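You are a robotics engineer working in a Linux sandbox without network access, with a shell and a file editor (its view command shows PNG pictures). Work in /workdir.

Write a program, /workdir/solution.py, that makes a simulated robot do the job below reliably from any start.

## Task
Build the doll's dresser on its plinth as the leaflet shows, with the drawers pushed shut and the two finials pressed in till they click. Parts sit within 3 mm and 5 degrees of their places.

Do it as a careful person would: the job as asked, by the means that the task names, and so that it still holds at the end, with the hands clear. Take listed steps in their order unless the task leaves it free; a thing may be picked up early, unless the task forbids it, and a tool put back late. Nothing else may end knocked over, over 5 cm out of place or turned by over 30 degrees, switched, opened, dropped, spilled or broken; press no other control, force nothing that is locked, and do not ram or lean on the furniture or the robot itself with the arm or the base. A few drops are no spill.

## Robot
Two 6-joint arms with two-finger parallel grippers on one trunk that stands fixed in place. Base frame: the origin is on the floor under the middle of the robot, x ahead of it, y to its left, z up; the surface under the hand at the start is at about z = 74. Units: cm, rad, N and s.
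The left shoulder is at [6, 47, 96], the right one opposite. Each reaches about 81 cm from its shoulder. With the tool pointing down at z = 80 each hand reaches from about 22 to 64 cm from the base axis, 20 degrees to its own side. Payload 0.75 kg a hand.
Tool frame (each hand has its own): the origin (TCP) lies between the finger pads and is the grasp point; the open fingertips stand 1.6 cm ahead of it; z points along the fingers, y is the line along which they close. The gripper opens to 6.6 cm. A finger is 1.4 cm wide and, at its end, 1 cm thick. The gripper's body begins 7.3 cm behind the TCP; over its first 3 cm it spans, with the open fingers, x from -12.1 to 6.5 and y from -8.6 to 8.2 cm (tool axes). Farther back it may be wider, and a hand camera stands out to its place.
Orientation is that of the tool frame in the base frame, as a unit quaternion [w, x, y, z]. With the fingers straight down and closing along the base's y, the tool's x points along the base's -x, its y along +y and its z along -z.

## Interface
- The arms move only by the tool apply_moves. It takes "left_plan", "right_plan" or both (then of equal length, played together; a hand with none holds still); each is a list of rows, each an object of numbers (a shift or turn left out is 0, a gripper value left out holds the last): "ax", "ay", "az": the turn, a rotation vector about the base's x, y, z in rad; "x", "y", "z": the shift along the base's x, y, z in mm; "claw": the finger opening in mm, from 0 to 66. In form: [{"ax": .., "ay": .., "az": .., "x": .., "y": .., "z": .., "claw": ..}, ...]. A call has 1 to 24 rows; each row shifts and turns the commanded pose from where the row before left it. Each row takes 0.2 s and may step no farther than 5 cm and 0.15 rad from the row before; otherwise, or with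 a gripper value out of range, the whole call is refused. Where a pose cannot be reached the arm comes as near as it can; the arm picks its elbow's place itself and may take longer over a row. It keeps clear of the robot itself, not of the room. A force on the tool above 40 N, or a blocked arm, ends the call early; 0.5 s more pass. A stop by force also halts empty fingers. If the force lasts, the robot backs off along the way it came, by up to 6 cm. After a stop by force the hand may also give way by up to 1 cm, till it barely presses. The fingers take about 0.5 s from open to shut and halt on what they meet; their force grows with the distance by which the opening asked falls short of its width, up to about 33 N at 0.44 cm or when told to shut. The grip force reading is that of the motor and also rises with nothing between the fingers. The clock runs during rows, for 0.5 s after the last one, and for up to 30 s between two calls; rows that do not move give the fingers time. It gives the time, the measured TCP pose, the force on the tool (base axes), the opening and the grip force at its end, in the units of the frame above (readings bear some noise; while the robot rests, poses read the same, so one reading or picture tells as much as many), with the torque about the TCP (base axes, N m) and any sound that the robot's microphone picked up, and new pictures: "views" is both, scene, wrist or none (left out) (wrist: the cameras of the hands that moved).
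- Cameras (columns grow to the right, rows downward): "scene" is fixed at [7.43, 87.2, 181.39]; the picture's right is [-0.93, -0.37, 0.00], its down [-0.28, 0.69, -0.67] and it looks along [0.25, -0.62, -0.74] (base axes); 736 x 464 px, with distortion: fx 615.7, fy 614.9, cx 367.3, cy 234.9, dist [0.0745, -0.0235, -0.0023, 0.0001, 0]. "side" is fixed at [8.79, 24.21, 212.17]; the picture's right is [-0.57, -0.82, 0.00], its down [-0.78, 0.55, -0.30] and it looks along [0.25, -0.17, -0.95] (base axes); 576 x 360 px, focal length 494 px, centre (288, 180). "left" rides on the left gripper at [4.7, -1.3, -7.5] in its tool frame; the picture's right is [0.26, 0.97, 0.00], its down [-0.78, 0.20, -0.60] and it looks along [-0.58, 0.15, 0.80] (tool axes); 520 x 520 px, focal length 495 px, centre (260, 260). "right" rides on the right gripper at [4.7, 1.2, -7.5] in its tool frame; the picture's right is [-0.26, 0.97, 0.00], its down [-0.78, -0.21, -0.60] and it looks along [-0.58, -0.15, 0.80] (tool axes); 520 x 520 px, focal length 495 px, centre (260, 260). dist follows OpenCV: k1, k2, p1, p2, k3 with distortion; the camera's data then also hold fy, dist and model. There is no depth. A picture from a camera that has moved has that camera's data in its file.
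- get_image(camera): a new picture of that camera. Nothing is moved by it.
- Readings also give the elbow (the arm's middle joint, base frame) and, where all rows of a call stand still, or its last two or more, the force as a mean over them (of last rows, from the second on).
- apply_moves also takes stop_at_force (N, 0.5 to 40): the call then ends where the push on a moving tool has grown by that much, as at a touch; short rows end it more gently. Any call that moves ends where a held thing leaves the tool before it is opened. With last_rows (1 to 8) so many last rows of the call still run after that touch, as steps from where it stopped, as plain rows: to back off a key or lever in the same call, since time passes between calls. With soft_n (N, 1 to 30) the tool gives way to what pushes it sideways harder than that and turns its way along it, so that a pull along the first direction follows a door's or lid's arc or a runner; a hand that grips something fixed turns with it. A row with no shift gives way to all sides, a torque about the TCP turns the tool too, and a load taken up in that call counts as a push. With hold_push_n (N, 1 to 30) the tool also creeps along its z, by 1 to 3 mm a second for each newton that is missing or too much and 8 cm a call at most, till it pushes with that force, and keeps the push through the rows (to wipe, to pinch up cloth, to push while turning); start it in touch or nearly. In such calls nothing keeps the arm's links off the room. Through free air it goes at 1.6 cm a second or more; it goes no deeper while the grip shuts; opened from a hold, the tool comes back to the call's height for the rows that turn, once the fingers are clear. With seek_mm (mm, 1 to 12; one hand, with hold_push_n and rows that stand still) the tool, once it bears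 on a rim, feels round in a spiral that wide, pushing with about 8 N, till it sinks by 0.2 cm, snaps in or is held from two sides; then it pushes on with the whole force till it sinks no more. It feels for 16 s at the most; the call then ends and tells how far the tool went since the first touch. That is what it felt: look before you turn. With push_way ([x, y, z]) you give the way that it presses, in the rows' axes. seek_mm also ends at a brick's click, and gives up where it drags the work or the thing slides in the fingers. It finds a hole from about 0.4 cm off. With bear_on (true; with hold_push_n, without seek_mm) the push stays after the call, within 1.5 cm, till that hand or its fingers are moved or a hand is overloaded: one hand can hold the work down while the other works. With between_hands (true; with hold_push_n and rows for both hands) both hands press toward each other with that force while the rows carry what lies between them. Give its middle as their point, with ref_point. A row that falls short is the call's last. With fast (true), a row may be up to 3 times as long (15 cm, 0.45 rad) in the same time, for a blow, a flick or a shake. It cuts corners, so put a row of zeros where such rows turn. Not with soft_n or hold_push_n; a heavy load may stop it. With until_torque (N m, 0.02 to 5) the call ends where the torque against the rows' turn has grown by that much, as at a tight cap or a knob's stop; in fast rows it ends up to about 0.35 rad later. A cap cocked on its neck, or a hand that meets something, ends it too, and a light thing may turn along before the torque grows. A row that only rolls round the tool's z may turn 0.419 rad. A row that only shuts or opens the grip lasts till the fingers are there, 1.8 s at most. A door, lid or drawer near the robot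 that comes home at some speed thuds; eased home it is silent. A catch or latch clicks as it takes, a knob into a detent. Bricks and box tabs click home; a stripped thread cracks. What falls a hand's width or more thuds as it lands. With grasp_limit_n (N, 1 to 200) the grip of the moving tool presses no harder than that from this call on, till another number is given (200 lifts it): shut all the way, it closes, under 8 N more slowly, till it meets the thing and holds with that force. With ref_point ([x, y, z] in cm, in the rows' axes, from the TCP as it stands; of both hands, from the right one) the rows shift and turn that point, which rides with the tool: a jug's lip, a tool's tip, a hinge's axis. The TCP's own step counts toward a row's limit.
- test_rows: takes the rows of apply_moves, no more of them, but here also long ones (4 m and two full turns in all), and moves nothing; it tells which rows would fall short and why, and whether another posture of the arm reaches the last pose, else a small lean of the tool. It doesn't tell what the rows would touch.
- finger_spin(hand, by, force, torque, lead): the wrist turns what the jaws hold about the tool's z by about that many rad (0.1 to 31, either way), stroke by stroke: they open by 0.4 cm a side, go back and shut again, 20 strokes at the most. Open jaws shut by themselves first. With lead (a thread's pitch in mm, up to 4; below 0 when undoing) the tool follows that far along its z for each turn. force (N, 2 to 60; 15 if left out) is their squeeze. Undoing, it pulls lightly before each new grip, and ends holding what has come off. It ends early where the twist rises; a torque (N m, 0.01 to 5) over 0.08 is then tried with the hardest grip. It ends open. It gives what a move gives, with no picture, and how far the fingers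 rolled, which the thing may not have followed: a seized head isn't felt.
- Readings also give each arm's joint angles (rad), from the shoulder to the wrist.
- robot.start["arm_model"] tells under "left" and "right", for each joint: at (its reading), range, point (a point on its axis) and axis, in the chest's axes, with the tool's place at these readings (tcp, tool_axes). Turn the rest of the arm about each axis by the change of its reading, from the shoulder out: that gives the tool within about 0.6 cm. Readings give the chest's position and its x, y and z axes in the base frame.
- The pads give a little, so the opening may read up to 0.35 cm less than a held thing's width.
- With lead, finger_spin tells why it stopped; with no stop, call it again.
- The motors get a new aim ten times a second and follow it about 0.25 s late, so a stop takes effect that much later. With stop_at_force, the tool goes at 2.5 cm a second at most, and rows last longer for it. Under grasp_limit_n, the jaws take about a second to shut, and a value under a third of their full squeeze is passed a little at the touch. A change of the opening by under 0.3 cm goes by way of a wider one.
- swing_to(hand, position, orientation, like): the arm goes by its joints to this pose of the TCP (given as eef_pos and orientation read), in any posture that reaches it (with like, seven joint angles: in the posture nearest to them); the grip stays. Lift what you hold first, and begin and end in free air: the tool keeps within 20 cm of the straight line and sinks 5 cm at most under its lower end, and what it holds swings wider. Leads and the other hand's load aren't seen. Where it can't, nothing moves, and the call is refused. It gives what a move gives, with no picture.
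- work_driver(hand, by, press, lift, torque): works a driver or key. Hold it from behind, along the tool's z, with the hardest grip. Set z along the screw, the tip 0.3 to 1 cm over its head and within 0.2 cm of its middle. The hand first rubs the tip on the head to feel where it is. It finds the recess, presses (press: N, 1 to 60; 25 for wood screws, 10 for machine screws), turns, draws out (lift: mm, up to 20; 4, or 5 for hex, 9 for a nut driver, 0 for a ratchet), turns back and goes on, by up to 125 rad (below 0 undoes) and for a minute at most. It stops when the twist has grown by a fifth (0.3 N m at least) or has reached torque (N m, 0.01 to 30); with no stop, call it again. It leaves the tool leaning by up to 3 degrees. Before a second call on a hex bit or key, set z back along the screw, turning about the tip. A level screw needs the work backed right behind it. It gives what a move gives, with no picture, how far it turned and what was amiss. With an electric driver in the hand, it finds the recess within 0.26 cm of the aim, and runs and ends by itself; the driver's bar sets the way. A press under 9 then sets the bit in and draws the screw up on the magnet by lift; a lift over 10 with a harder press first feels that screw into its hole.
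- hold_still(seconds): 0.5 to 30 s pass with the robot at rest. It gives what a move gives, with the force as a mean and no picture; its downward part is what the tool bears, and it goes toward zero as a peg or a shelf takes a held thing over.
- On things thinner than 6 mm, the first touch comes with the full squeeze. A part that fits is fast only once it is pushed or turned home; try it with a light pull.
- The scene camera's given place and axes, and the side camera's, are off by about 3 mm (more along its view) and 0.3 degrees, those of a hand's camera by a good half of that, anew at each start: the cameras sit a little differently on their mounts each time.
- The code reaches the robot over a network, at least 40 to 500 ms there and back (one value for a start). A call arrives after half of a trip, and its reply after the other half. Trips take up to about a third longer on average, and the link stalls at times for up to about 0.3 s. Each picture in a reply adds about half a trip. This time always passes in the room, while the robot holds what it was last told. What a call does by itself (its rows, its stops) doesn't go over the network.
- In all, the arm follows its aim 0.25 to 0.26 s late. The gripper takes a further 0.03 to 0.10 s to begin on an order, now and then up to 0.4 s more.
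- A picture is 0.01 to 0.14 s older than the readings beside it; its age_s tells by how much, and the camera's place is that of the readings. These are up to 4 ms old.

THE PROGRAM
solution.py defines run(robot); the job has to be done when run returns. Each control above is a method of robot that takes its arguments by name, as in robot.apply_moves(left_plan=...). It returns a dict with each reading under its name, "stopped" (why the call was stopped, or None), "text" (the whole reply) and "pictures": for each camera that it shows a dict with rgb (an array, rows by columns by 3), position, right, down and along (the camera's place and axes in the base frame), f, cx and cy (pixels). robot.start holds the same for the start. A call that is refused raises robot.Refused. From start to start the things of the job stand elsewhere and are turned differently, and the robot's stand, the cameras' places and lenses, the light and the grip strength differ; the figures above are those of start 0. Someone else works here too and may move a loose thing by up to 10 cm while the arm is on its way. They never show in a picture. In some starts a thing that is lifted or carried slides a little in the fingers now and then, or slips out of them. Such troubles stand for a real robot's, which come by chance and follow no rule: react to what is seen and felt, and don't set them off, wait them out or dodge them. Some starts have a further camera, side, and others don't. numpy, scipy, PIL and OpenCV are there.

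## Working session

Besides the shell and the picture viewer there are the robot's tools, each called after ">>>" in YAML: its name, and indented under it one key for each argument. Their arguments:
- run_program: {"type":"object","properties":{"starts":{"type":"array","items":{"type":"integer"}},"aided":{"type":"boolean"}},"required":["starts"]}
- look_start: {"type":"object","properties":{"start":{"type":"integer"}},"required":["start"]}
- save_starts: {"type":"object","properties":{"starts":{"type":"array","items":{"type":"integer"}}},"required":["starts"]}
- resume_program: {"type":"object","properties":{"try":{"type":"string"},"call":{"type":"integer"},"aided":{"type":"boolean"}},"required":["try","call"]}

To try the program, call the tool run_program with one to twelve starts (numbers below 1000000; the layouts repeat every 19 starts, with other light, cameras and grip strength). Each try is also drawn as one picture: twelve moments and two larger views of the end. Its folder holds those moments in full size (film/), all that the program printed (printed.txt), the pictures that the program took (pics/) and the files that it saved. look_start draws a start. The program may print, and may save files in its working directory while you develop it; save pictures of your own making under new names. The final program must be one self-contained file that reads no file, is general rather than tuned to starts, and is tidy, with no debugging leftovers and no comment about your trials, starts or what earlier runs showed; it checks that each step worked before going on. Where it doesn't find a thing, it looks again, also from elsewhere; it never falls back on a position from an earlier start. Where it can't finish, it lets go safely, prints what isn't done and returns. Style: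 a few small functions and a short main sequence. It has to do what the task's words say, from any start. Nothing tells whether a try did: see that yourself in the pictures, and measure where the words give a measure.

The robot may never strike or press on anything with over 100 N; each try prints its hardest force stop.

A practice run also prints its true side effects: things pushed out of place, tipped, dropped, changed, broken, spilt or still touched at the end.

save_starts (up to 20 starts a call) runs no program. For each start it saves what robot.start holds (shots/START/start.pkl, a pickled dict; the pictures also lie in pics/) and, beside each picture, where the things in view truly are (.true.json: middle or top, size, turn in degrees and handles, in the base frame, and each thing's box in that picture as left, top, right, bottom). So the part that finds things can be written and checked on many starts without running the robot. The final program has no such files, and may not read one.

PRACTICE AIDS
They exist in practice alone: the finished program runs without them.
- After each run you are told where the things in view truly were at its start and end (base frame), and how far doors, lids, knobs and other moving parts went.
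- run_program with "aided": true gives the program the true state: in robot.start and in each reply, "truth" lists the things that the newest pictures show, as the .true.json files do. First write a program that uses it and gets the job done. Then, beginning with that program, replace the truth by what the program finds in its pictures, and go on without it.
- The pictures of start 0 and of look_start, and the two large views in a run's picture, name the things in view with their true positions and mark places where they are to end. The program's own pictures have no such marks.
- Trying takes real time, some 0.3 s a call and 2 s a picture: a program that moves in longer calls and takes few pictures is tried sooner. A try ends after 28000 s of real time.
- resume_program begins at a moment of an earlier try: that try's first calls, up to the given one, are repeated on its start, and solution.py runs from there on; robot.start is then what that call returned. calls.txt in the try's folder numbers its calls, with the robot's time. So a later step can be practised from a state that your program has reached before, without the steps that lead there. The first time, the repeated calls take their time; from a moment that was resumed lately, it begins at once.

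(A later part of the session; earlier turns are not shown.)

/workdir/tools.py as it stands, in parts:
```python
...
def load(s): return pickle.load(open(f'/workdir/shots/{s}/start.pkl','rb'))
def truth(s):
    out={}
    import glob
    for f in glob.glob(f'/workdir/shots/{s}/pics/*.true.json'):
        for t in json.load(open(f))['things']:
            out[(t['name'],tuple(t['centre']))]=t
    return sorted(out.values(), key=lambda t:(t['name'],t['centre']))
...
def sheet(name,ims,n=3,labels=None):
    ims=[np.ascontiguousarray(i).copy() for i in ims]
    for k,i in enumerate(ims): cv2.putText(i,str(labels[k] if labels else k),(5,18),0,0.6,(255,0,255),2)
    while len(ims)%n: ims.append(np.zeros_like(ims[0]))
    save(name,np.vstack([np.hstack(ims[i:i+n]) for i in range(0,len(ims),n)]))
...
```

```bash
cd /workdir; cat src/a_math.py src/b_shapes.py; cat kin.py tools.py
```

```text
"""Builds the doll's dresser. Units: cm, rad, N. Poses are 4 x 4 matrices in the kit's frame:
origin on the mat under the plinth, x towards the dresser's back, y to the left, z up."""
import functools
import itertools

import cv2
import numpy as np
from scipy.spatial import ConvexHull
from scipy.spatial.transform import Rotation

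inv, norm = np.linalg.inv, np.linalg.norm
X, Y, Z = np.eye(3)


# ---------------------------------------------------------------- poses

def pose(at=(0, 0, 0), axes=np.eye(3)):
    T = np.eye(4)
    T[:3, :3], T[:3, 3] = axes, at
    return T


def shift(x=0, y=0, z=0):
    return pose((x, y, z))


def turn(axis, degrees):
    return pose(axes=Rotation.from_rotvec(np.radians(degrees) * np.asarray(axis, float)).as_matrix())


def moved(T, step):
    """T shifted by step[:3] and turned about its own origin by the rotation vector step[3:]."""
    return pose(T[:3, 3] + step[:3], Rotation.from_rotvec(step[3:]).as_matrix() @ T[:3, :3])


def step_to(A, B):
    """The step for which moved(A, step) is B."""
    return np.r_[B[:3, 3] - A[:3, 3], Rotation.from_matrix(B[:3, :3] @ A[:3, :3].T).as_rotvec()]


def place(T, points):
    return np.asarray(points) @ T[:3, :3].T + T[:3, 3]


def unit(v):
    return v / np.maximum(norm(v, axis=-1, keepdims=True), 1e-9)


# ---------------------------------------------------------------- shapes

WOOD, WHITE, BROWN, GREEN, TEAL, RED, BLUE, GOLD, BLACK, PALE = np.array([
    (240, 205, 155), (250, 245, 230), (115, 75, 52), (72, 112, 80), (85, 150, 140),
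    (200, 45, 45), (45, 70, 170), (235, 180, 30), (40, 38, 40), (215, 205, 200)], float)
POSTS = (-6.2, 0, 6.2)


def rectangle(x, y, half_x, half_y):
    return [(x + a * half_x, y + b * half_y) for a, b in ((-1, -1), (1, -1), (1, 1), (-1, 1))]


def circle(x, y, radius):
    return [(x + radius * np.cos(a), y + radius * np.sin(a)) for a in np.arange(12) * np.pi / 6]


def bevelled(corners):
    """An outline in which each corner given as (x, y, bevel) is cut off."""
    xy = np.array([c[:2] for c in corners], float)
    outline = []
    for corner, here, before, after in zip(corners, xy, np.roll(xy, 1, 0), np.roll(xy, -1, 0)):
        outline += [here + corner[2] * unit(p - here) for p in (before, after)] if len(corner) > 2 else [here]
    return outline


def ring(outline, z):
    return np.c_[np.array(outline, float), np.full(len(outline), z)]


def band(low, high, colour):
    """The faces between two rings. A face is (its rings, its colour)."""
    return [([np.array([low[i - 1], low[i], high[i], high[i - 1]])], colour) for i in range(len(low))]


def board(corners, z0, z1, colour=WOOD, top=None, bottom=None, holes=()):
    """The faces of an outline raised from z0 to z1. A hole is (outline, upper bevel, lower bevel)."""
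    outline = bevelled(corners)
    faces = band(ring(outline, z0), ring(outline, z1), colour)
    upper, lower = [ring(outline, z1)], [ring(outline, z0)[::-1]]
    for hole, above, below in holes:
        hole = np.array(hole)[::-1]
        rings = [ring(hole + wider * np.sign(hole - hole.mean(0)), z)
                 for wider, z in ((below, z0), (0, z0 + below), (0, z1 - above), (above, z1))]
        for low, high, shade in zip(rings, rings[1:], (.8, .55, .8)):
            faces += band(low, high, colour * shade) if high[0, 2] > low[0, 2] else []
        upper.append(rings[-1])
        lower.append(rings[0][::-1])
    return faces + [(upper, colour if top is None else top), (lower, colour if bottom is None else bottom)]


def turned_on_lathe(profile, colour):
    rings = [ring(circle(0, 0, radius), z) for z, radius in profile]
    faces = [face for low, high in zip(rings, rings[1:]) for face in band(low, high, colour)]
    return faces + [([rings[0][::-1]], colour), ([rings[-1]], colour)]


def placed_faces(T, faces):
    return [([place(T, r) for r in rings], colour) for rings, colour in faces]


def box_faces(box, colour, top=None):
    x0, x1, y0, y1, z0, z1 = box
    return board([(x0, y0), (x1, y0), (x1, y1), (x0, y1)], z0, z1, colour, top)


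def centred(x, y, half_x, half_y, z0, z1):
    return x - half_x, x + half_x, y - half_y, y + half_y, z0, z1


def skin(box, spacing):
    """Points all over the surface of a box (x0, x1, y0, y1, z0, z1)."""
    low, high = np.reshape(box, (3, 2)).T
    steps = [np.linspace(a, b, int(np.ceil((b - a) / spacing)) + 1) for a, b in zip(low, high)]
    points = np.array(list(itertools.product(*steps)))
    return points[(np.isclose(points, low) | np.isclose(points, high)).any(1)]


class Shape:
    """Flat coloured faces for the cameras, and boxes for the planner."""

    def __init__(self, faces, boxes=()):
        self.rings = [rings for rings, _ in faces]
        self.colours = np.array([colour for _, colour in faces])
        self.normals = unit(np.array([np.cross(r[0], np.roll(r[0], -1, 0)).sum(0) for r in self.rings]))
        self.anchors = np.array([r[0][0] for r in self.rings])
        self.starts = np.vstack([r for rings in self.rings for r in rings])
        self.ends = np.vstack([np.roll(r, -1, 0) for rings in self.rings for r in rings])
        self.face_of = np.concatenate([np.full(len(r), i) for i, rings in enumerate(self.rings) for r in rings])
        self.boxes = np.reshape(boxes, (-1, 3, 2)).astype(float)

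    def points(self):
        return np.vstack([skin(box, .7) for box in self.boxes])


def notch(at, mouth, half=.33):
    return [(mouth, at + half, .15), (0, at + half), (0, at - half), (mouth, at - half, .15)]


def upright_shape(depth, height, foot, head, notches):
    """A side: half its depth and height, the spans of its two tenons, the heights of its notches."""
    tip = height + .9
    corners = [(-depth, -height), (foot[0], -height), (foot[0], -tip, .15), (foot[1], -tip, .15),
               (foot[1], -height), (depth, -height), (depth, height), (head[1], height), (head[1], tip, .15),
               (head[0], tip, .15), (head[0], height), (-depth, height)]
    corners += [corner for at in notches for corner in notch(at, -depth, .345)]
    boxes = [centred(0, 0, depth, .3, -height, height), (*foot, -.3, .3, -tip, 0), (*head, -.3, .3, 0, tip)]
    return Shape(placed_faces(turn(X, 90), board(corners, -.3, .3)), boxes)


def shelf_shape(depth, notches):
    corners = [(-depth, -7.1), (depth, -7.1)] + [c for at in notches for c in notch(at, depth)[::-1]]
    return Shape(board(corners + [(depth, 7.1), (-depth, 7.1)], -.3, .3), [centred(0, 0, depth, 7.1, -.3, .3)])


def slab_shape(depth, length, height, top, holes):
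    return Shape(board(rectangle(0, 0, depth, length), -height, height, top=top, holes=holes),
                 [centred(0, 0, depth, length, -height, height)])


def drawer_shape(colour):
    front, floor = centred(-1.4, 0, .2, 2.75, -1.53, 1.53), centred(.7, 0, 1.9, 2.45, -1.52, -1.23)
    walls = board([(-1.2, -2.75), (2.9, -2.75, .2), (2.9, 2.75, .2), (-1.2, 2.75)], -1.53, 1.53,
                  holes=[(rectangle(.705, 0, 1.895, 2.45), 0, 0)])
    knob = turned_on_lathe([(-2.9, .6), (-2.8, .68), (-2.35, .68), (-2.2, .33), (-1.6, .33)], WOOD)
    boxes = [front, floor, (2.6, 2.9, -2.75, 2.75, -1.53, 1.53), centred(-2.25, 0, .65, .65, -.65, .65)]
    boxes += [centred(.85, y, 2.05, .15, -1.53, 1.53) for y in (-2.6, 2.6)]
    return Shape(box_faces(front, colour) + walls + box_faces(floor, .7 * WOOD) + placed_faces(turn(Y, 90), knob),
                 boxes)


def panel_shape():
    corners = [(*corner, .15) for corner in rectangle(0, 0, 8.5, 5.5)]
    return Shape(placed_faces(turn(Y, 90), board(corners, -.25, .25, top=TEAL, bottom=TEAL)),
                 [centred(0, 0, .25, 5.5, -8.5, 8.5)])


def finial_shape():
    profile = [(-1.6, .28), (-.7, .28), (-.7, .7), (-.4, .7), (-.3, .45), (0, .7), (.9, .7), (1.3, .45), (1.6, .1)]
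    return Shape(turned_on_lathe(profile, GOLD), [centred(0, 0, .65, .65, -.7, 1.5), centred(0, 0, .28, .28, -1.6, 0)])


def mat_shape():
    """The mat with the tray and the holders that are fixed to it."""
    mat = (-21, 9, -34, 34, -1.8, 0)
    holders = [centred(0, 0, 3.73, 7.92, 0, .78), centred(6.8, 25.5, .87, 6.13, 0, 2.18)]
    holders += [centred(-16.5, y, 1.95, .95, 0, 1.1) for y in (12.5, 17.2, 21.9)]
    holders += [centred(-16.6, y, 1.35, .95, 0, 1.1) for y in (27, 31.5)]
    holders += [centred(x, -30.8, 1, 1, 0, 1.1) for x in (.5, 4.45)]
    holders += [centred(x, y + side, depth, .4, 0, .8) for side in (-3.2, 3.2) for x, y, depth in (
        (-17.5, -18.2, 1.2), (-11, -18.2, 1.85), (-3.5, -18.2, 2.25), (5.2, -18.2, 2.9), (.9, 21.5, 1.2))]
    return Shape(box_faces(mat, .7 * WOOD, GREEN) + [f for box in holders for f in box_faces(box, BROWN)],
                 [mat] + holders)


def finger_shape(side):
    """The tapering end of a finger; y counts from where it touches a held thing."""
    tip, root = FINGER[0], FINGER[1]
    rings = [np.array([(x0, y0, z), (x1, y0, z), (x1, y1, z), (x0, y1, z)]) * (1, side, 1)
             for x0, x1, y0, y1, z in (root, tip)]
    return Shape(band(rings[0][::side], rings[1][::side], BLACK) + [([rings[1][::side]], BLACK)])


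GROOVE = rectangle(2.235, 0, .28, 5.53)
SHAPES = {
    "mat": mat_shape(),
    "plinth": slab_shape(2.9, 7.1, .7, WOOD, [(rectangle(-.5, y, 1.32, .32), .11, 0) for y in POSTS]
                         + [(GROOVE, .11, 0)]),
    "cupboard side": upright_shape(2.25, 3.5, (-1.45, 1.15), (-1.75, -.35), [.025]),
    "drawer shelf": shelf_shape(2.25, POSTS),
    "worktop": slab_shape(2.9, 7.3, .5, WHITE, [(rectangle(-1.4, y, .72, .32), 0, .11) for y in POSTS]
                          + [(rectangle(.8, y, .72, .32), .11, 0) for y in POSTS[::2]] + [(GROOVE, .11, 0)]),
    "back panel": panel_shape(),
    "red drawer": drawer_shape(RED),
    "blue drawer": drawer_shape(BLUE),
    "rack side": upright_shape(1.2, 4, (-.7, .7), (-.5, .5), [1.55, -1.25]),
    "plate shelf": shelf_shape(1.2, POSTS[::2]),
    "cornice": slab_shape(1.85, 7.3, .5, WHITE, [(rectangle(0, y, .52, .32), 0, .11) for y in POSTS[::2]]
                          + [(circle(0, y, .32), 0, 0) for y in (-4, 4)]),
    "finial": finial_shape(),
}
FINGER = [(-.2, .75, 0, .15, 1.7), (-2.4, 1.7, .45, 2.6, -3.6)]
import numpy as np
from scipy.spatial.transform import Rotation as Rot
def rv(v): return Rot.from_rotvec(v).as_matrix()
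def Rx(a): c,s=np.cos(np.radians(a)),np.sin(np.radians(a)); return np.array([[1,0,0],[0,c,-s],[0,s,c]])
def Ry(a): c,s=np.cos(np.radians(a)),np.sin(np.radians(a)); return np.array([[c,0,s],[0,1,0],[-s,0,c]])
def Rz(a): c,s=np.cos(np.radians(a)),np.sin(np.radians(a)); return np.array([[c,-s,0],[s,c,0],[0,0,1]])
DOWN=np.diag([-1.,1,-1])
SH={'left':np.array([6,47,96.]),'right':np.array([6,-47,96.])}
SG={'left':-1,'right':1}
LO=np.array([-3.054,-1.815,0.035,-3.054,-1.8326,-3.054]); HI=np.array([3.054,1.2217,3.1067,3.054,2.199,3.054])
L1=np.hypot(5.955,30); A1=np.arctan2(5.955,30)
def fk(h,q):
    s=SG[h]; d=np.degrees(q)
    R0=Rz(s*d[0]); R1=R0@Ry(d[1]); R2=R1@Ry(d[2]); R=R2@Rz(s*d[3])@Ry(d[4])@Rz(s*d[5])
    w=SH[h]+R1@[5.955,0,30]+R2@[0,0,30]
    return w+19.98*R[:,2],R
def ik(h,p,R,flip=False):
    s=SG[h]; w=np.array(p)-19.98*R[:,2]-SH[h]
    D=np.linalg.norm(w); c=(D*D-L1*L1-900)/(60*L1)
    if abs(c)>1: return None
    e=np.arccos(c); q0=np.arctan2(w[1],w[0])
    q1=np.arctan2(np.hypot(w[0],w[1]),w[2])-np.arctan2(30*np.sin(e),L1+30*np.cos(e))-A1
    q2=e+A1
    M=(Rz(np.degrees(q0))@Ry(np.degrees(q1+q2))).T@R
    f=-1 if flip else 1
    q4=f*np.arccos(np.clip(M[2,2],-1,1)); q3=np.arctan2(f*M[1,2],f*M[0,2]); q5=np.arctan2(f*M[2,1],-f*M[2,0])
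    q=np.array([s*q0,q1,q2,s*q3,q4,s*q5])
    return q if (q>LO).all() and (q<HI).all() else None
CAM={'left':(np.array([4.7,-1.3,-7.5]),np.array([[.26,.97,0],[-.78,.2,-.6],[-.58,.15,.8]]).T),'right':(np.array([4.7,1.2,-7.5]),np.array([[-.26,.97,0],[-.78,-.21,-.6],[-.58,-.15,.8]]).T)}
import pickle, json, numpy as np, cv2
from PIL import Image
def load(s): return pickle.load(open(f'/workdir/shots/{s}/start.pkl','rb'))
def truth(s):
    out={}
    import glob
    for f in glob.glob(f'/workdir/shots/{s}/pics/*.true.json'):
        for t in json.load(open(f))['things']:
            out[(t['name'],tuple(t['centre']))]=t
    return sorted(out.values(), key=lambda t:(t['name'],t['centre']))
def up(a,k): return cv2.resize(a,None,fx=k,fy=k,interpolation=cv2.INTER_CUBIC)
def save(n,a): Image.fromarray(a).save(f'/workdir/tmp/{n}.png')
def sheet(name,ims,n=3,labels=None):
    ims=[np.ascontiguousarray(i).copy() for i in ims]
    for k,i in enumerate(ims): cv2.putText(i,str(labels[k] if labels else k),(5,18),0,0.6,(255,0,255),2)
    while len(ims)%n: ims.append(np.zeros_like(ims[0]))
    save(name,np.vstack([np.hstack(ims[i:i+n]) for i in range(0,len(ims),n)]))
def rectify(pic,C,o,u,v,ur,vr,k=100):
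    """plane point o + a u + b v ; a to the right, b upward; ticks each 0.5 cm"""
    a=np.arange(ur[0],ur[1],1/k); b=np.arange(vr[1],vr[0],-1/k)
    P=np.array(o,float)+a[None,:,None]*np.array(u,float)+b[:,None,None]*np.array(v,float)
    P=(P-C[:3,3])@C[:3,:3]; U=(P[...,:2]/P[...,2:]*pic['f']+[pic['cx']-.5,pic['cy']-.5]).astype(np.float32)
    im=cv2.remap(pic['rgb'],U[...,0],U[...,1],cv2.INTER_CUBIC)
    for x in np.arange(np.ceil(ur[0]*2)/2,ur[1],.5):
        for y in np.arange(np.ceil(vr[0]*2)/2,vr[1],.5):
            cv2.drawMarker(im,(int(round((x-ur[0])*k)),int(round((vr[1]-y)*k))),(0,0,255) if (x%1==0 and y%1==0) else (0,200,255),cv2.MARKER_CROSS,9 if x or y else 25)
    return im
def hcat(ims):
    H=max(i.shape[0] for i in ims); return np.hstack([np.pad(i,((0,H-i.shape[0]),(0,6),(0,0))) for i in ims])
```

```bash
cd /workdir; cat vis0.py; cat solution.py
```

```text
from model0 import *
class Mesh:
    def __init__(s,F):
        s.rings=[R for R,c in F]; s.col=np.array([c for R,c in F],float)
        s.n=unit(np.array([np.cross(R[0],np.roll(R[0],-1,0)).sum(0) for R in s.rings])); s.p=np.array([R[0][0] for R in s.rings])
        s.a=np.vstack([r for R in s.rings for r in R]); s.b=np.vstack([np.roll(r,-1,0) for R in s.rings for r in R])
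        s.face=np.concatenate([np.full(len(r),i) for i,R in enumerate(s.rings) for r in R])
def proj(pic,P): return P[...,:2]/P[...,2:]*pic['f']+[pic['cx']-.5,pic['cy']-.5]
def clip(r):
    if r[:,2].min()>1: return r
    o=[]
    for a,b in zip(r,np.roll(r,-1,0)):
        if a[2]>1: o.append(a)
        if (a[2]>1)!=(b[2]>1): o.append(a+(b-a)*(1-a[2])/(b[2]-a[2]))
    return np.array(o).reshape(-1,3)
def render(pic,C,things):
    H,W=pic['rgb'].shape[:2]; near=np.zeros((H,W),np.float32); ids=np.zeros((H,W),np.int32); cols=[TABLE[None]*1.]; base=[]; k=1
    u=((np.arange(W)-pic['cx']+.5)/pic['f']).astype(np.float32); v=((np.arange(H)-pic['cy']+.5)/pic['f']).astype(np.float32)[:,None]
    for m,T in things:
        M=inv(C)@T; n=m.n@M[:3,:3].T; d=(n*place(M,m.p)).sum(1); base.append(k)
        up=(m.n@T[:3,:3].T)[:,2]; cols.append(m.col*(.72+.28*up)[:,None])
        for i in np.flatnonzero(d<-1e-6):
            R=[proj(pic,r) for r in (clip(place(M,r)) for r in m.rings[i]) if len(r)>2]
            if not R: continue
            x0,y0=np.maximum(R[0].min(0),0).astype(int); x1,y1=np.minimum(R[0].max(0)+2,(W,H)).astype(int)
            if x1<=x0 or y1<=y0: continue
            mask=cv2.fillPoly(np.zeros((y1-y0,x1-x0),np.uint8),[np.round((r-(x0,y0))*16).astype(np.int32) for r in R],1,shift=4)
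            a,b,c=(n[i]/d[i]).astype(np.float32); w=a*u[x0:x1]+(b*v[y0:y1]+c); hit=(mask>0)&(w>near[y0:y1,x0:x1])
            near[y0:y1,x0:x1][hit]=w[hit]; ids[y0:y1,x0:x1][hit]=k+i
        k+=len(m.n)
    return near,ids,np.vstack(cols),base
def samples(pic,C,things,gap=5):
    near,ids,cols,base=render(pic,C,things); H,W=ids.shape; out=[]
    for j,(m,T) in enumerate(things):
        M=inv(C)@T; A,B=place(M,m.a),place(M,m.b); L=np.linalg.norm(B-A,axis=1)
        n=np.clip(L*pic['f']/np.maximum((A[:,2]+B[:,2])/2,8)/gap,1,150).astype(int); e=np.repeat(np.arange(len(n)),n)
        t=(np.arange(len(e))-np.repeat(np.cumsum(n)-n,n)+.5)/n[e]; P=A[e]+t[:,None]*(B-A)[e]
        ok=P[:,2]>2; e,t,P=e[ok],t[ok],P[ok]; U=proj(pic,P); ok=(U>5).all(1)&(U<(W-6,H-6)).all(1); e,t,P,U=e[ok],t[ok],P[ok],U[ok]
        d=unit(proj(pic,P+.01*unit(B-A)[e])-U); N=np.c_[-d[:,1],d[:,0]]
        at=lambda im,s:im[np.round(U[:,1]+s*N[:,1]).astype(int),np.round(U[:,0]+s*N[:,0]).astype(int)]
        f=m.face[e]+base[j]
        ok=(at(ids,-1.5)==f)&(at(ids,-2.5)==f)&(at(ids,1.5)!=f)&(at(ids,1.5)==at(ids,2.7))&(1/np.maximum(at(near,1.5),1e-4)>P[:,2]-.25)
        c=cols[at(ids,1.5)]-cols[f]
        out.append(dict(j=np.full(ok.sum(),j),e=e[ok],t=t[ok],p=(m.a[e]+t[:,None]*(m.b-m.a)[e])[ok],U=U[ok],N=N[ok],c=c[ok]))
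    return {k:np.concatenate([o[k] for o in out]) for k in out[0]},cols[ids]
def prep(pic,s): return cv2.GaussianBlur(pic['rgb'].astype(np.float32),(0,0),s)
def profile(img,U,N,c,R):
    s=np.arange(-R-1,R+1.01,.5); G=(U[:,None]+s[None,:,None]*N[:,None]).astype(np.float32)
    I=cv2.remap(img,G[...,0],G[...,1],cv2.INTER_LINEAR,borderMode=cv2.BORDER_REPLICATE)
    g=I[:,2:]-I[:,:-2]; r=(g*unit(c)[:,None]).sum(2); mag=np.linalg.norm(g,axis=2)
    r=np.where(np.linalg.norm(c,axis=1)[:,None]>25,np.maximum(r,0)**2/np.maximum(mag,1e-3),.4*mag)
    return s[1:-1],r
def match(img,U,N,c,R):
    s,r=profile(img,U,N,c,R)
    pk=(r[:,1:-1]>=r[:,:-2])&(r[:,1:-1]>r[:,2:]); sc=pk*np.sqrt(r[:,1:-1])*np.exp(-.5*(s[1:-1]/(.7*R))**2)
    i=sc.argmax(1)+1; k=np.arange(len(i)); a,b,d=r[k,i-1],r[k,i],r[k,i+1]
    off=s[i]+.25*(a-d)/np.minimum(a-2*b+d,-1e-6)
    return off,np.where(sc.max(1)>0,np.clip((b-3)/20,0,1),0)
def jac(pic,C,Pw,N,about):
    P=place(inv(C),Pw); g=np.c_[N,-(N*P[:,:2]).sum(1)/P[:,2]]*pic['f']/P[:,2:]@C[:3,:3].T
    return np.c_[g,np.cross(Pw-about,g)]
def fingermask(pic):
    g=cv2.GaussianBlur(pic['rgb'],(0,0),1.5).astype(int); m=((g.max(2)<75)&(np.ptp(g,axis=2)<16)).astype(np.uint8)
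    m=cv2.morphologyEx(m,cv2.MORPH_OPEN,np.ones((13,13),np.uint8)); return cv2.dilate(m,np.ones((13,13),np.uint8))
def coarse(pic,C,things,span=70):
    S,img=samples(pic,C,things); fm=fingermask(pic)==0
    def feat(a): a=np.log(cv2.resize(a.astype(np.float32),None,fx=.25,fy=.25,interpolation=cv2.INTER_AREA)+20); return cv2.GaussianBlur(a,(0,0),.8)-cv2.GaussianBlur(a,(0,0),4)
    A=feat(pic['rgb'])*cv2.resize(fm.astype(np.float32),None,fx=.25,fy=.25,interpolation=cv2.INTER_AREA)[...,None]; B=feat(img); k=span//4; best=(-1e9,)
    A=cv2.copyMakeBorder(A,k,k,k,k,cv2.BORDER_CONSTANT)
    for roll in(-6,-4,-2,0,2,4,6):
        r=cv2.matchTemplate(A,cv2.warpAffine(B,cv2.getRotationMatrix2D((65,65),roll,1),B.shape[1::-1]),cv2.TM_CCORR); _,v,_,l=cv2.minMaxLoc(r)
        best=max(best,(v,roll,l))
    _,roll,l=best; dx,dy=(np.array(l)-k)*4/pic['f']
    return C@turn(Y,-np.degrees(dx))@turn(X,np.degrees(dy))@turn(Z,roll)
def collect(pic,C,things,R):
    S,_=samples(pic,C,things); fm=fingermask(pic); ok=fm[S['U'][:,1].astype(int),S['U'][:,0].astype(int)]==0
    S={k:v[ok] for k,v in S.items()}; off,w=match(prep(pic,max(.7,R/10)),S['U'],S['N'],S['c'],R)
    S['Q']=S['U']+off[:,None]*S['N']; S['w']=w; S['off']=off; Ts=np.array([T for m,T in things]); S['Pw']=np.einsum('nij,nj->ni',Ts[S['j'],:3,:3],S['p'])+Ts[S['j'],:3,3]
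    return S
def fitcam(pic,C,things,Rs=(16,12,8,5,3,3)):
    for R in Rs:
        S=collect(pic,C,things,R)
        for it in range(5):
            r=((S['Q']-proj(pic,place(inv(C),S['Pw'])))*S['N']).sum(1); J=-jac(pic,C,S['Pw'],S['N'],C[:3,3])
            w=S['w']/(1+(r/(R/5))**2); C=moved(C,np.linalg.solve(J.T@(J*w[:,None])+np.diag([10,10,10,1e3,1e3,1e3]),J.T@(w*r)))
    return C,S
def overlay(pic,S,k=2):
    im=cv2.resize(pic['rgb'],None,fx=k,fy=k,interpolation=cv2.INTER_CUBIC)
    for u,o,w in zip(S['U'],S['off'],S['w']):
        cv2.circle(im,tuple(np.round(((u+.5)*k-.5)*8).astype(int)),8,(0,255,255) if abs(o)<.8 and w>.1 else (255,0,255),-1,cv2.LINE_AA,3)
    return im
def campose(pic,origin):
    U,_,V=np.linalg.svd(np.array([pic['right'],pic['down'],pic['along']]).T); return pose(np.array(pic['position'])-origin,U@V)
import numpy as np
from scipy.spatial.transform import Rotation as Rot
def rv(v): return Rot.from_rotvec(v).as_matrix()
def Rx(a): c,s=np.cos(np.radians(a)),np.sin(np.radians(a)); return np.array([[1,0,0],[0,c,-s],[0,s,c]])
def Ry(a): c,s=np.cos(np.radians(a)),np.sin(np.radians(a)); return np.array([[c,0,s],[0,1,0],[-s,0,c]])
def Rz(a): c,s=np.cos(np.radians(a)),np.sin(np.radians(a)); return np.array([[c,-s,0],[s,c,0],[0,0,1]])
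DOWN=np.diag([-1.,1,-1])
SH={'left':np.array([6,47,96.]),'right':np.array([6,-47,96.])}
SG={'left':-1,'right':1}
LO=np.array([-3.054,-1.815,0.035,-3.054,-1.8326,-3.054]); HI=np.array([3.054,1.2217,3.1067,3.054,2.199,3.054])
L1=np.hypot(5.955,30); A1=np.arctan2(5.955,30)
def fk(h,q):
    s=SG[h]; d=np.degrees(q)
    R0=Rz(s*d[0]); R1=R0@Ry(d[1]); R2=R1@Ry(d[2]); R=R2@Rz(s*d[3])@Ry(d[4])@Rz(s*d[5])
    w=SH[h]+R1@[5.955,0,30]+R2@[0,0,30]
    return w+19.98*R[:,2],R
def ik(h,p,R,flip=False):
    s=SG[h]; w=np.array(p)-19.98*R[:,2]-SH[h]
    D=np.linalg.norm(w); c=(D*D-L1*L1-900)/(60*L1)
    if abs(c)>1: return None
    e=np.arccos(c); q0=np.arctan2(w[1],w[0])
    q1=np.arctan2(np.hypot(w[0],w[1]),w[2])-np.arctan2(30*np.sin(e),L1+30*np.cos(e))-A1
    q2=e+A1
    M=(Rz(np.degrees(q0))@Ry(np.degrees(q1+q2))).T@R
    f=-1 if flip else 1
    q4=f*np.arccos(np.clip(M[2,2],-1,1)); q3=np.arctan2(f*M[1,2],f*M[0,2]); q5=np.arctan2(f*M[2,1],-f*M[2,0])
    q=np.array([s*q0,q1,q2,s*q3,q4,s*q5])
    return q if (q>LO).all() and (q<HI).all() else None
CAM={'left':(np.array([4.7,-1.3,-7.5]),np.array([[.26,.97,0],[-.78,.2,-.6],[-.58,.15,.8]]).T),'right':(np.array([4.7,1.2,-7.5]),np.array([[-.26,.97,0],[-.78,-.21,-.6],[-.58,-.15,.8]]).T)}
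import pickle
def quat(R): return Rot.from_matrix(R).as_quat()[[3,0,1,2]].tolist()
def run(robot):
    log=[]; cmd={}; rng=np.random.default_rng(0)
    def swing(h,p,R):
        q=ik(h,p,R); assert q is not None
        r=robot.swing_to(hand=h,position=list(map(float,p)),orientation=quat(R),like=np.insert(q,2,0).tolist()); cmd[h]=(np.array(p,float),R); log.append(('swing',h,*cmd[h],r))
    def go(h,p,R,views='none',claw=None,tag='',wait=1,n=None):
        p0,R0=cmd[h]; d=np.array(p)-p0; w=Rot.from_matrix(R@R0.T).as_rotvec()
        n=n or int(max(np.linalg.norm(d)/3,np.linalg.norm(w)/.12))+1
        rows=[dict(x=d[0]*10/n,y=d[1]*10/n,z=d[2]*10/n,ax=w[0]/n,ay=w[1]/n,az=w[2]/n) for i in range(n)]+[{'x':0}]*wait
        if claw is not None: rows=[dict(r,claw=claw) for r in rows]
        r=robot.apply_moves(**{h+'_plan':rows},views=views)
        cmd[h]=(np.array(p,float),R); log.append((tag,h,p,R,r))
        if r['stopped'] or 'reach' in r['text'] or 'itself' in r['text']: print(tag,r['text'])
        return r
    swing('right',[30,-30,105],DOWN)
    h='left'; p0=np.array([46,17.5,88.]); R0=Ry(-12)@DOWN
    swing(h,p0,R0); q0=ik(h,p0,R0)
    for c in (66,50,35,20,6,0,66): go(h,p0,R0,'wrist',claw=c,tag='claw',wait=4)
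    for j in range(6):
        for k in (1,2,3,4,5,6,5,4,3,2,1,0,-1,-2,-3,-4,-5,-6,-4,-2,0):
            q=q0.copy(); q[j]+=k*0.006
            go(h,*fk(h,q),views='wrist' if k in(6,0,-6) else 'none',tag=f'j{j}')
    for i in range(6): go(h,*cmd[h],tag='wait',wait=5)
    for i in range(25):
        q=q0+rng.normal(size=6)*[.03,.03,.04,.1,.1,.1]; p,R=fk(h,q)
        if p[2]>86 and q[2]>.4: go(h,p,R,'wrist',tag='rand')
    for i in range(40):
        q=q0+rng.normal(size=6)*.012; go(h,*fk(h,q),tag='small')
    # gripper seen from the other hand
    swing('left',[38,12,100],Rz(-45)@Ry(-45)@DOWN)
    swing('right',[36,-10,98],Rz(80)@Ry(-50)@DOWN)
    for c in (66,6):
        for R in (DOWN,Rz(-90)@DOWN,Rz(90)@DOWN,Rz(-45)@DOWN,Rx(-45)@Rz(-90)@DOWN):
            swing('left',[38,17,93],R)
            go('left',*cmd['left'],claw=c,tag='pose',wait=4,views='wrist'); log.append(('seen','right',None,None,robot.get_image(camera='right')))
    pickle.dump(log,open('log.pkl','wb'))
```

View /workdir/start0/pics/000_scene.png

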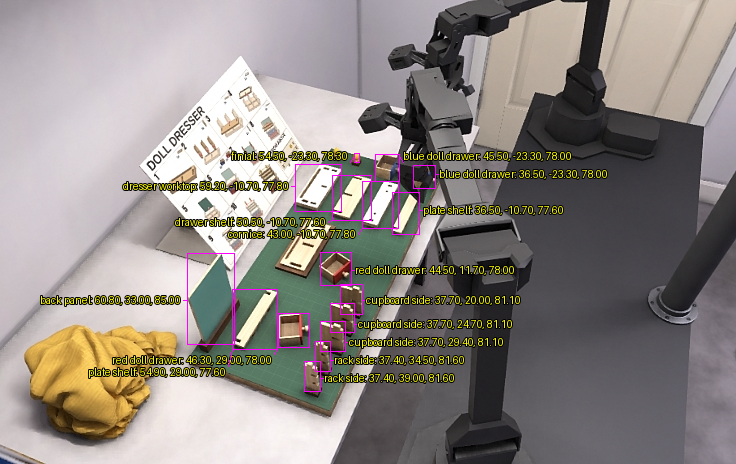

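```bash
cd /workdir; ls runs/*; cat model0.py | head -80; python3 -c "
from tools import *
import pickle
for d in ['004_start4','004_start14']:
    L=pickle.load(open(f'runs/{d}/log.pkl','rb'))
    print(d,len(L))
    for i,l in enumerate(L):
        print(i,l[0],l[1],np.round(l[2],1) if l[2] is not None else None,list(l[4].get('pictures',{}).keys()))
" | head -100
```

```text
runs/002_start1:
pics

runs/003_start1:
calls.txt
film
film.png
log.pkl
pics
printed.txt
solution.py

runs/004_start14:
calls.txt
film
film.png
log.pkl
pics
printed.txt
solution.py

runs/004_start4:
calls.txt
film
film.png
log.pkl
pics
printed.txt
solution.py

runs/005_start4:
calls.txt
film
film.png
log.pkl
pics
printed.txt
solution.py
exec(open('/workdir/src/a_math.py').read())
WOOD,WHITE,DARK,MAT,TEAL,RED,BLUE,GOLD,BLACK,TABLE=map(np.array,((240,205,155),(250,245,230),(115,75,52),(72,112,80),(75,140,135),(200,45,45),(45,70,170),(235,180,30),(40,38,40),(220,210,205)))
def rect(x,y,a,b): return [(x-a,y-b),(x+a,y-b),(x+a,y+b),(x-a,y+b)]
def circle(x,y,r,n=12): return [(x+r*np.cos(a),y+r*np.sin(a)) for a in np.arange(n)*2*np.pi/n]
def cut(pts):
    out=[]
    for i,p in enumerate(pts):
        c=p[2] if len(p)>2 else 0; a,b,q=np.array(pts[i-1][:2],float),np.array(pts[(i+1)%len(pts)][:2],float),np.array(p[:2],float)
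        out+=[q+c*unit(a-q),q+c*unit(b-q)] if c else [q]
    return out
def lift(r,z): return np.c_[np.array(r,float),np.full(len(r),z)]
def band(A,B,col): return [([np.array([A[i-1],A[i],B[i],B[i-1]])],col) for i in range(len(A))]
def plate(outline,lo,hi,col,holes=(),top=None):
    o=cut(outline); F=band(lift(o,lo),lift(o,hi),col); up=[lift(o,hi)]; dn=[lift(o,lo)[::-1]]
    for h,c in holes:
        h=np.array(h,float)[::-1]; m=h+c*np.sign(h-h.mean(0))
        F+=band(lift(h,lo),lift(h,hi-c),col*.55)
        if c: F+=band(lift(h,hi-c),lift(m,hi),col*.8)
        up.append(lift(m,hi)); dn.append(lift(h,lo)[::-1])
    return F+[(up,col if top is None else top),(dn,col)]
def put(T,F): return [([place(T,r) for r in R],c) for R,c in F]
def block(x,y,a,b,lo,hi,col,**k): return plate(rect(x,y,a,b),lo,hi,col,**k)
def lathe(prof,col,n=12):
    R=[lift(circle(0,0,r,n),z) for z,r in prof]
    return sum((band(a,b,col) for a,b in zip(R,R[1:])),[])+[([R[0][::-1]],col),([R[-1]],col)]
UP=turn(X,90)
def shapes(D):
    globals().update(D); S={}
    def notch(z,w,x0,x1): return [(x0,z+w,.15),(x1,z+w),(x1,z-w),(x0,z-w,.15)]
    S['side']=put(UP,plate([(-2.25,s_bot),(s_f0,s_bot),(s_f0,-4.4,.2),(s_f1,-4.4,.2),(s_f1,s_bot),(2.25,s_bot),(2.25,s_top),(s_t1,s_top),(s_t1,4.4,.2),(s_t0,4.4,.2),(s_t0,s_top),(-2.25,s_top)]+notch((s_n0+s_n1)/2,(s_n1-s_n0)/2,-2.25,s_nx),-.3,.3,WOOD))
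    S['rack']=put(UP,plate([(-1.2,r_bot),(-r_f,r_bot),(-r_f,-4.9,.2),(r_f,-4.9,.2),(r_f,r_bot),(1.2,r_bot),(1.2,r_top),(r_t,r_top),(r_t,4.9,.2),(-r_t,4.9,.2),(-r_t,r_top),(-1.2,r_top)]+notch(r_n1,r_nw,-1.2,r_nx)+notch(r_n0,r_nw,-1.2,r_nx),-.3,.3,WOOD))
    def shelf(a,ys,nx): return plate([(-a,-7.1),(a,-7.1)]+sum((notch(y,ds_nw,a,nx)[::-1] for y in ys),[])+[(a,7.1),(-a,7.1)],-.3,.3,WOOD)
    S['shelf']=shelf(2.25,(-sy,0,sy),ds_nx); S['plate']=shelf(1.2,(-sy,sy),ps_nx)
    S['top']=block(0,0,2.9,7.3,-.5,.5,WOOD,top=WHITE,holes=[(rect(w_x,y,w_l,w_w),0) for y in(-sy,0,sy)]+[(rect(w_rx,y,w_rl,w_w),cham) for y in(-sy,sy)]+[(rect(w_gx,0,gr_w,gr_l),cham)])
    S['cornice']=block(0,0,1.85,7.3,-.5,.5,WOOD,top=WHITE,holes=[(rect(c_x,y,c_l,w_w),0) for y in(-sy,sy)]+[(circle(c_hx,y,c_hr),0) for y in(-c_hy,c_hy)])
    S['plinth']=block(0,0,D.get('px',2.9),D.get('py',7.3),-ph,ph,WOOD,holes=[(rect(foot_x,y,foot_l,slot_w),cham) for y in(-sy,0,sy)]+[(rect(gr_x,0,gr_w,gr_l),cham)])
    S['panel']=put(turn(Y,90),plate([(*p,.2) for p in rect(0,0,8.5,5.5)],-.25,.25,WOOD*.9))
    S['panel'][-1]=(S['panel'][-1][0],TEAL); S['panel'][-2]=(S['panel'][-2][0],TEAL)
    for n,c in(('red',RED),('blue',BLUE)):
        S[n]=block((d_f0+d_f1)/2,0,(d_f1-d_f0)/2,2.75,-1.55,1.55,c)+plate([(d_f1,-d_w),(2.9,-d_w,d_ch),(2.9,d_w,d_ch),(d_f1,d_w)],-1.55,d_h,WOOD,holes=[(rect((d_f1+2.9-d_t)/2+.01,0,(2.9-d_t-d_f1)/2-.01,d_w-d_t),0)])+block(1,0,1.8,2.4,-1.5,-1.25,WOOD*.7)+put(shift(z=d_kz)@turn(Y,90),lathe([(-2.9,d_kr),(d_kx,d_kr),(d_kx+.1,d_sr),(d_f0,d_sr)],WOOD))
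    S['finial']=lathe([(-1.6,.28),(-.7,.28),(-.7,.7),(-.4,.7),(-.3,.45),(0.,.7),(.9,.7),(1.3,.45),(1.6,.1)],GOLD)
    K=block((mx0+mx1)/2,(my0+my1)/2,(mx1-mx0)/2,(my1-my0)/2,-mh,0,WOOD*.7,top=MAT)+block(0,0,tx,ty,0,th,DARK)
    for y in(12.5,17.2,21.9): K+=block(h_x,y,hx,hy,0,hh,DARK)
    for y in(27,31.5): K+=block(h_x,y,rhx,hy,0,hh,DARK)
    K+=block(6.8,25.5,bhx,bhy,0,bhh,DARK)
    for x,y,a in((-17.5,-18.2,1.2),(.9,21.5,1.2),(-11,-18.2,1.85),(-3.5,-18.2,2.25),(5.2,-18.2,2.9)):
        for s in(-1,1): K+=block(x,y+s*ris_y,a-ris_in,ris_w,0,.8,DARK)
    for x in(.5,fx2): K+=block(x,-30.8,fh,fh,0,hh,DARK)
    S['kit']=K
    return S
def layout(D):
    return [('kit',np.eye(4)),('plinth',shift(0,0,D['pz']))]+[('side',shift(D['s_x'],y,4.6)) for y in(12.5,17.2,21.9)]+[('rack',shift(D['r_x'],y,5.1)) for y in(27,31.5)]+[('plate',shift(-17.5,D['lay_y'],1.1)),('plate',shift(.9,21.5,1.1)),('cornice',shift(-11,D['lay_y'],1.3)),('shelf',shift(-3.5,D['lay_y'],1.1)),('top',shift(5.2,D['lay_y'],1.3)),('panel',shift(6.8,25.5,8.5)),('finial',shift(.5,-30.8,1.8)),('finial',shift(D['fx2'],-30.8,1.8))]
004_start4 24
0 leaf left [62.1 26.2 90. ] ['left']
1 leaf left [62.1 16.2 90. ] ['left']
2 leaf left [62.5  6.8 90.2] ['left']
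3 leaf left [68.2 26.4 96.1] ['left']
4 leaf left [68.  15.6 96.3] ['left']
5 leaf left [69.2  7.5 96.8] ['left']
6 plinth left [43.9 22.4 87.3] ['left']
7 plinth left [42.5 18.6 87.3] ['left']
8 plinth left [48.6 23.7 87.8] ['left']
9 plinth left [46.  18.6 88.8] ['left']
10 side left [32.6 22.2 86.2] ['left']
11 side left [29.2 24.  85.6] ['left']
12 side left [36.3 23.6 86.9] ['left']
13 side left [23.8 26.8 87.4] ['left']
14 side left [28.4 30.1 91.7] ['left']
15 rack left [32.5 56.3 85.5] ['left']
16 rack left [28.8 55.3 85.5] ['left']
17 rack left [36.2 55.8 86.7] ['left']
18 rack left [25.6 51.6 85.5] ['left']
19 rack left [28.1 49.1 92.2] ['left']
20 back left [41.6 43.1 92.5] ['left']
21 back left [45.  52.2 92.5] ['left']
22 back left [55.9 54.8 96. ] ['left']
23 plate left [44.1 38.5 87.4] ['left']
004_start14 15
0 flat right [ 28.  -15.7  88.6] ['right']
1 flat right [ 31.5 -24.   85.4] ['right']
2 flat right [ 34.6 -15.7  88.6] ['right']
3 flat right [ 38.  -24.   85.4] ['right']
4 flat right [ 42.  -15.7  88.6] ['right']
5 flat right [ 45.5 -24.   85.4] ['right']
6 flat right [ 50.8 -15.5  88.6] ['right']
7 flat right [ 54.2 -24.   85.4] ['right']
8 finial right [ 49.4 -30.   85.7] ['right']
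9 drawer right [ 28.2 -28.3  85.4] ['right']
10 drawer right [ 31.5 -30.3  85.9] ['right']
11 leaf right [ 62.  -14.2  90. ] ['right']
12 leaf right [ 62.  -24.2  90. ] ['right']
13 leaf right [ 68.  -13.5  96.5] ['right']
14 leaf right [ 68.2 -24.4  96.1] ['right']
```

```bash
cd /workdir; python3 -c "
from tools import *
for s in range(19):
    T=truth(s)
    pl=[t for t in T if 'plinth' in t['name']]
    off={0:(0,0),8:(0,0),11:(0,0),1:(-5,0),3:(0,5),15:(0,5),17:(0,5),4:(-5,10),6:(5,10),7:(0,-5),16:(0,-5),18:(5,0)}.get(s,(-5,-5))
    o=np.array([54+off[0],7.5+off[1],76.5])
    print(s,off,'side' in load(s)['pictures'],[(t['name'][:3],np.round(np.array(t['centre'])-o,1)[:2].tolist(),round(t.get('turn',t.get('yaw',0))+90)) for t in T if 'drawer' in t['name'] and 'shelf' not in t['name']])
print(truth(0)[0])
print(set(t['name'] for s in range(19) for t in truth(s)))
print(load(0).keys())
"
```

```text
0 (0, 0) True [('blu', [-17.5, -30.8], 0), ('blu', [-8.5, -30.8], 0), ('red', [-9.5, 4.2], -18), ('red', [-7.7, 21.5], 27)]
1 (-5, 0) True [('blu', [-17.5, -30.8], 0), ('blu', [-10.6, -5.3], 146), ('red', [-10.1, 6.2], 131), ('red', [-5.6, 21.1], 194)]
2 (-5, -5) True [('blu', [-18.4, -30.1], 165), ('blu', [-5.1, -30.1], -15), ('red', [-11.9, 5.2], 98), ('red', [-9.2, 28.9], 210)]
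3 (0, 5) True [('blu', [-17.5, -30.8], 0), ('blu', [-8.5, -30.8], 0), ('red', [-15.8, -4.5], -83), ('red', [-6.5, 28.8], -27)]
4 (-5, 10) True [('blu', [-17.5, -30.8], 0), ('blu', [-8.5, -30.8], 0), ('red', [-16.9, 3.1], 130), ('red', [-9.4, 18.1], 90)]
5 (-5, -5) True [('blu', [-18.3, -6.9], 87), ('blu', [-9.6, -4.7], 210), ('red', [-8.7, 3.8], -13), ('red', [-5.8, 28.3], 20)]
6 (5, 10) True [('blu', [-17.5, -30.8], 0), ('blu', [-8.5, -30.8], 0), ('red', [-11.3, -3.4], -15), ('red', [-9.3, 28.2], -22)]
7 (0, -5) True [('blu', [-8.5, -30.8], 0), ('blu', [-8.4, 1.5], -2), ('red', [-5.4, 16.4], 90), ('red', [-5.1, 30.0], 264)]
8 (0, 0) True [('blu', [-17.5, -30.8], 0), ('blu', [-8.5, -30.8], 0), ('red', [-11.9, -3.2], 118), ('red', [-8.8, 29.3], 156)]
9 (-5, -5) True [('blu', [-17.5, -30.8], 0), ('blu', [-5.2, -29.9], -4), ('red', [-15.9, 3.1], -13), ('red', [-9.3, 29.7], 265)]
10 (-5, -5) True [('blu', [-17.1, -31.1], 234), ('blu', [-8.5, -30.8], 0), ('red', [-14.6, 7.5], -10), ('red', [-8.2, 25.0], 0)]
11 (0, 0) True [('blu', [-17.5, -30.8], 0), ('blu', [-17.4, 2.1], 8), ('red', [-8.9, 11.0], 262), ('red', [-5.5, 23.9], 6)]
12 (-5, -5) True [('blu', [-17.5, -30.8], 0), ('blu', [-8.5, -30.8], 0), ('red', [-9.2, 14.9], 249), ('red', [-8.9, 1.4], 70)]
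13 (-5, -5) True [('blu', [-12.6, 0.6], -39), ('blu', [-9.6, -29.7], 269), ('red', [-6.6, 28.8], -74), ('red', [-5.7, 20.0], 113)]
14 (-5, -5) True [('blu', [-17.5, -30.8], 0), ('blu', [-8.5, -30.8], 0), ('red', [-18.4, 4.6], -81), ('red', [-9.0, 6.3], 200)]
15 (0, 5) True [('blu', [-16.5, -30.6], 115), ('blu', [-8.5, -30.8], 0), ('red', [-12.6, -3.9], -24), ('red', [-11.2, 31.1], 180)]
16 (0, -5) True [('blu', [-17.5, -30.8], 0), ('blu', [-8.9, -30.5], 203), ('red', [-15.2, 6.4], -85), ('red', [-9.8, 30.2], 3)]
17 (0, 5) True [('blu', [-17.5, -30.8], 0), ('blu', [-8.5, -30.8], 0), ('red', [-13.0, 6.9], 61), ('red', [-8.4, -5.3], 168)]
18 (5, 0) True [('blu', [-18.5, -31.5], -81), ('blu', [-9.8, -31.1], 257), ('red', [-16.1, -1.8], -23), ('red', [-8.5, 24.9], 96)]
{'name': 'back panel', 'centre': [60.8, 33.0, 85.0], 'size': [11.0, 0.5, 17.0], 'yaw': -90.0, 'tilt': 0, 'foot_top_z': [76.5, 93.4], 'box': [349, 390, 458, 520]}
{'cupboard side', 'back panel', 'blue doll drawer', 'rack side', 'red doll drawer', 'finial', 'dresser worktop', 'plate shelf', 'drawer shelf', 'cornice'}
dict_keys(['stopped', 'text', 't', 'left_eef_pos', 'left_orientation', 'left_ft_force', 'left_torque', 'left_opening', 'left_grip_force', 'left_joint angles', 'left_elbow', 'right_eef_pos', 'right_orientation', 'right_ft_force', 'right_torque', 'right_opening', 'right_grip_force', 'right_joint angles', 'right_elbow', 'chest position', 'chest axes', 'pictures', 'arm_model'])
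```

```bash
cd /workdir; python3 -c "
from tools import *
import pickle
L=pickle.load(open('runs/004_start4/log.pkl','rb'))
sheet('a',[np.rot90(L[i][4]['pictures']['left']['rgb'],2) for i in (0,1,2,3,4,5)],3)
sheet('b',[np.rot90(L[i][4]['pictures']['left']['rgb'],2) for i in (6,8,10,15,20,23)],3)
L=pickle.load(open('runs/004_start14/log.pkl','rb'))
sheet('c',[np.rot90(L[i][4]['pictures']['right']['rgb'],2) for i in (0,2,6,7,8,9)],3)
"
```

```text
(no output)
```

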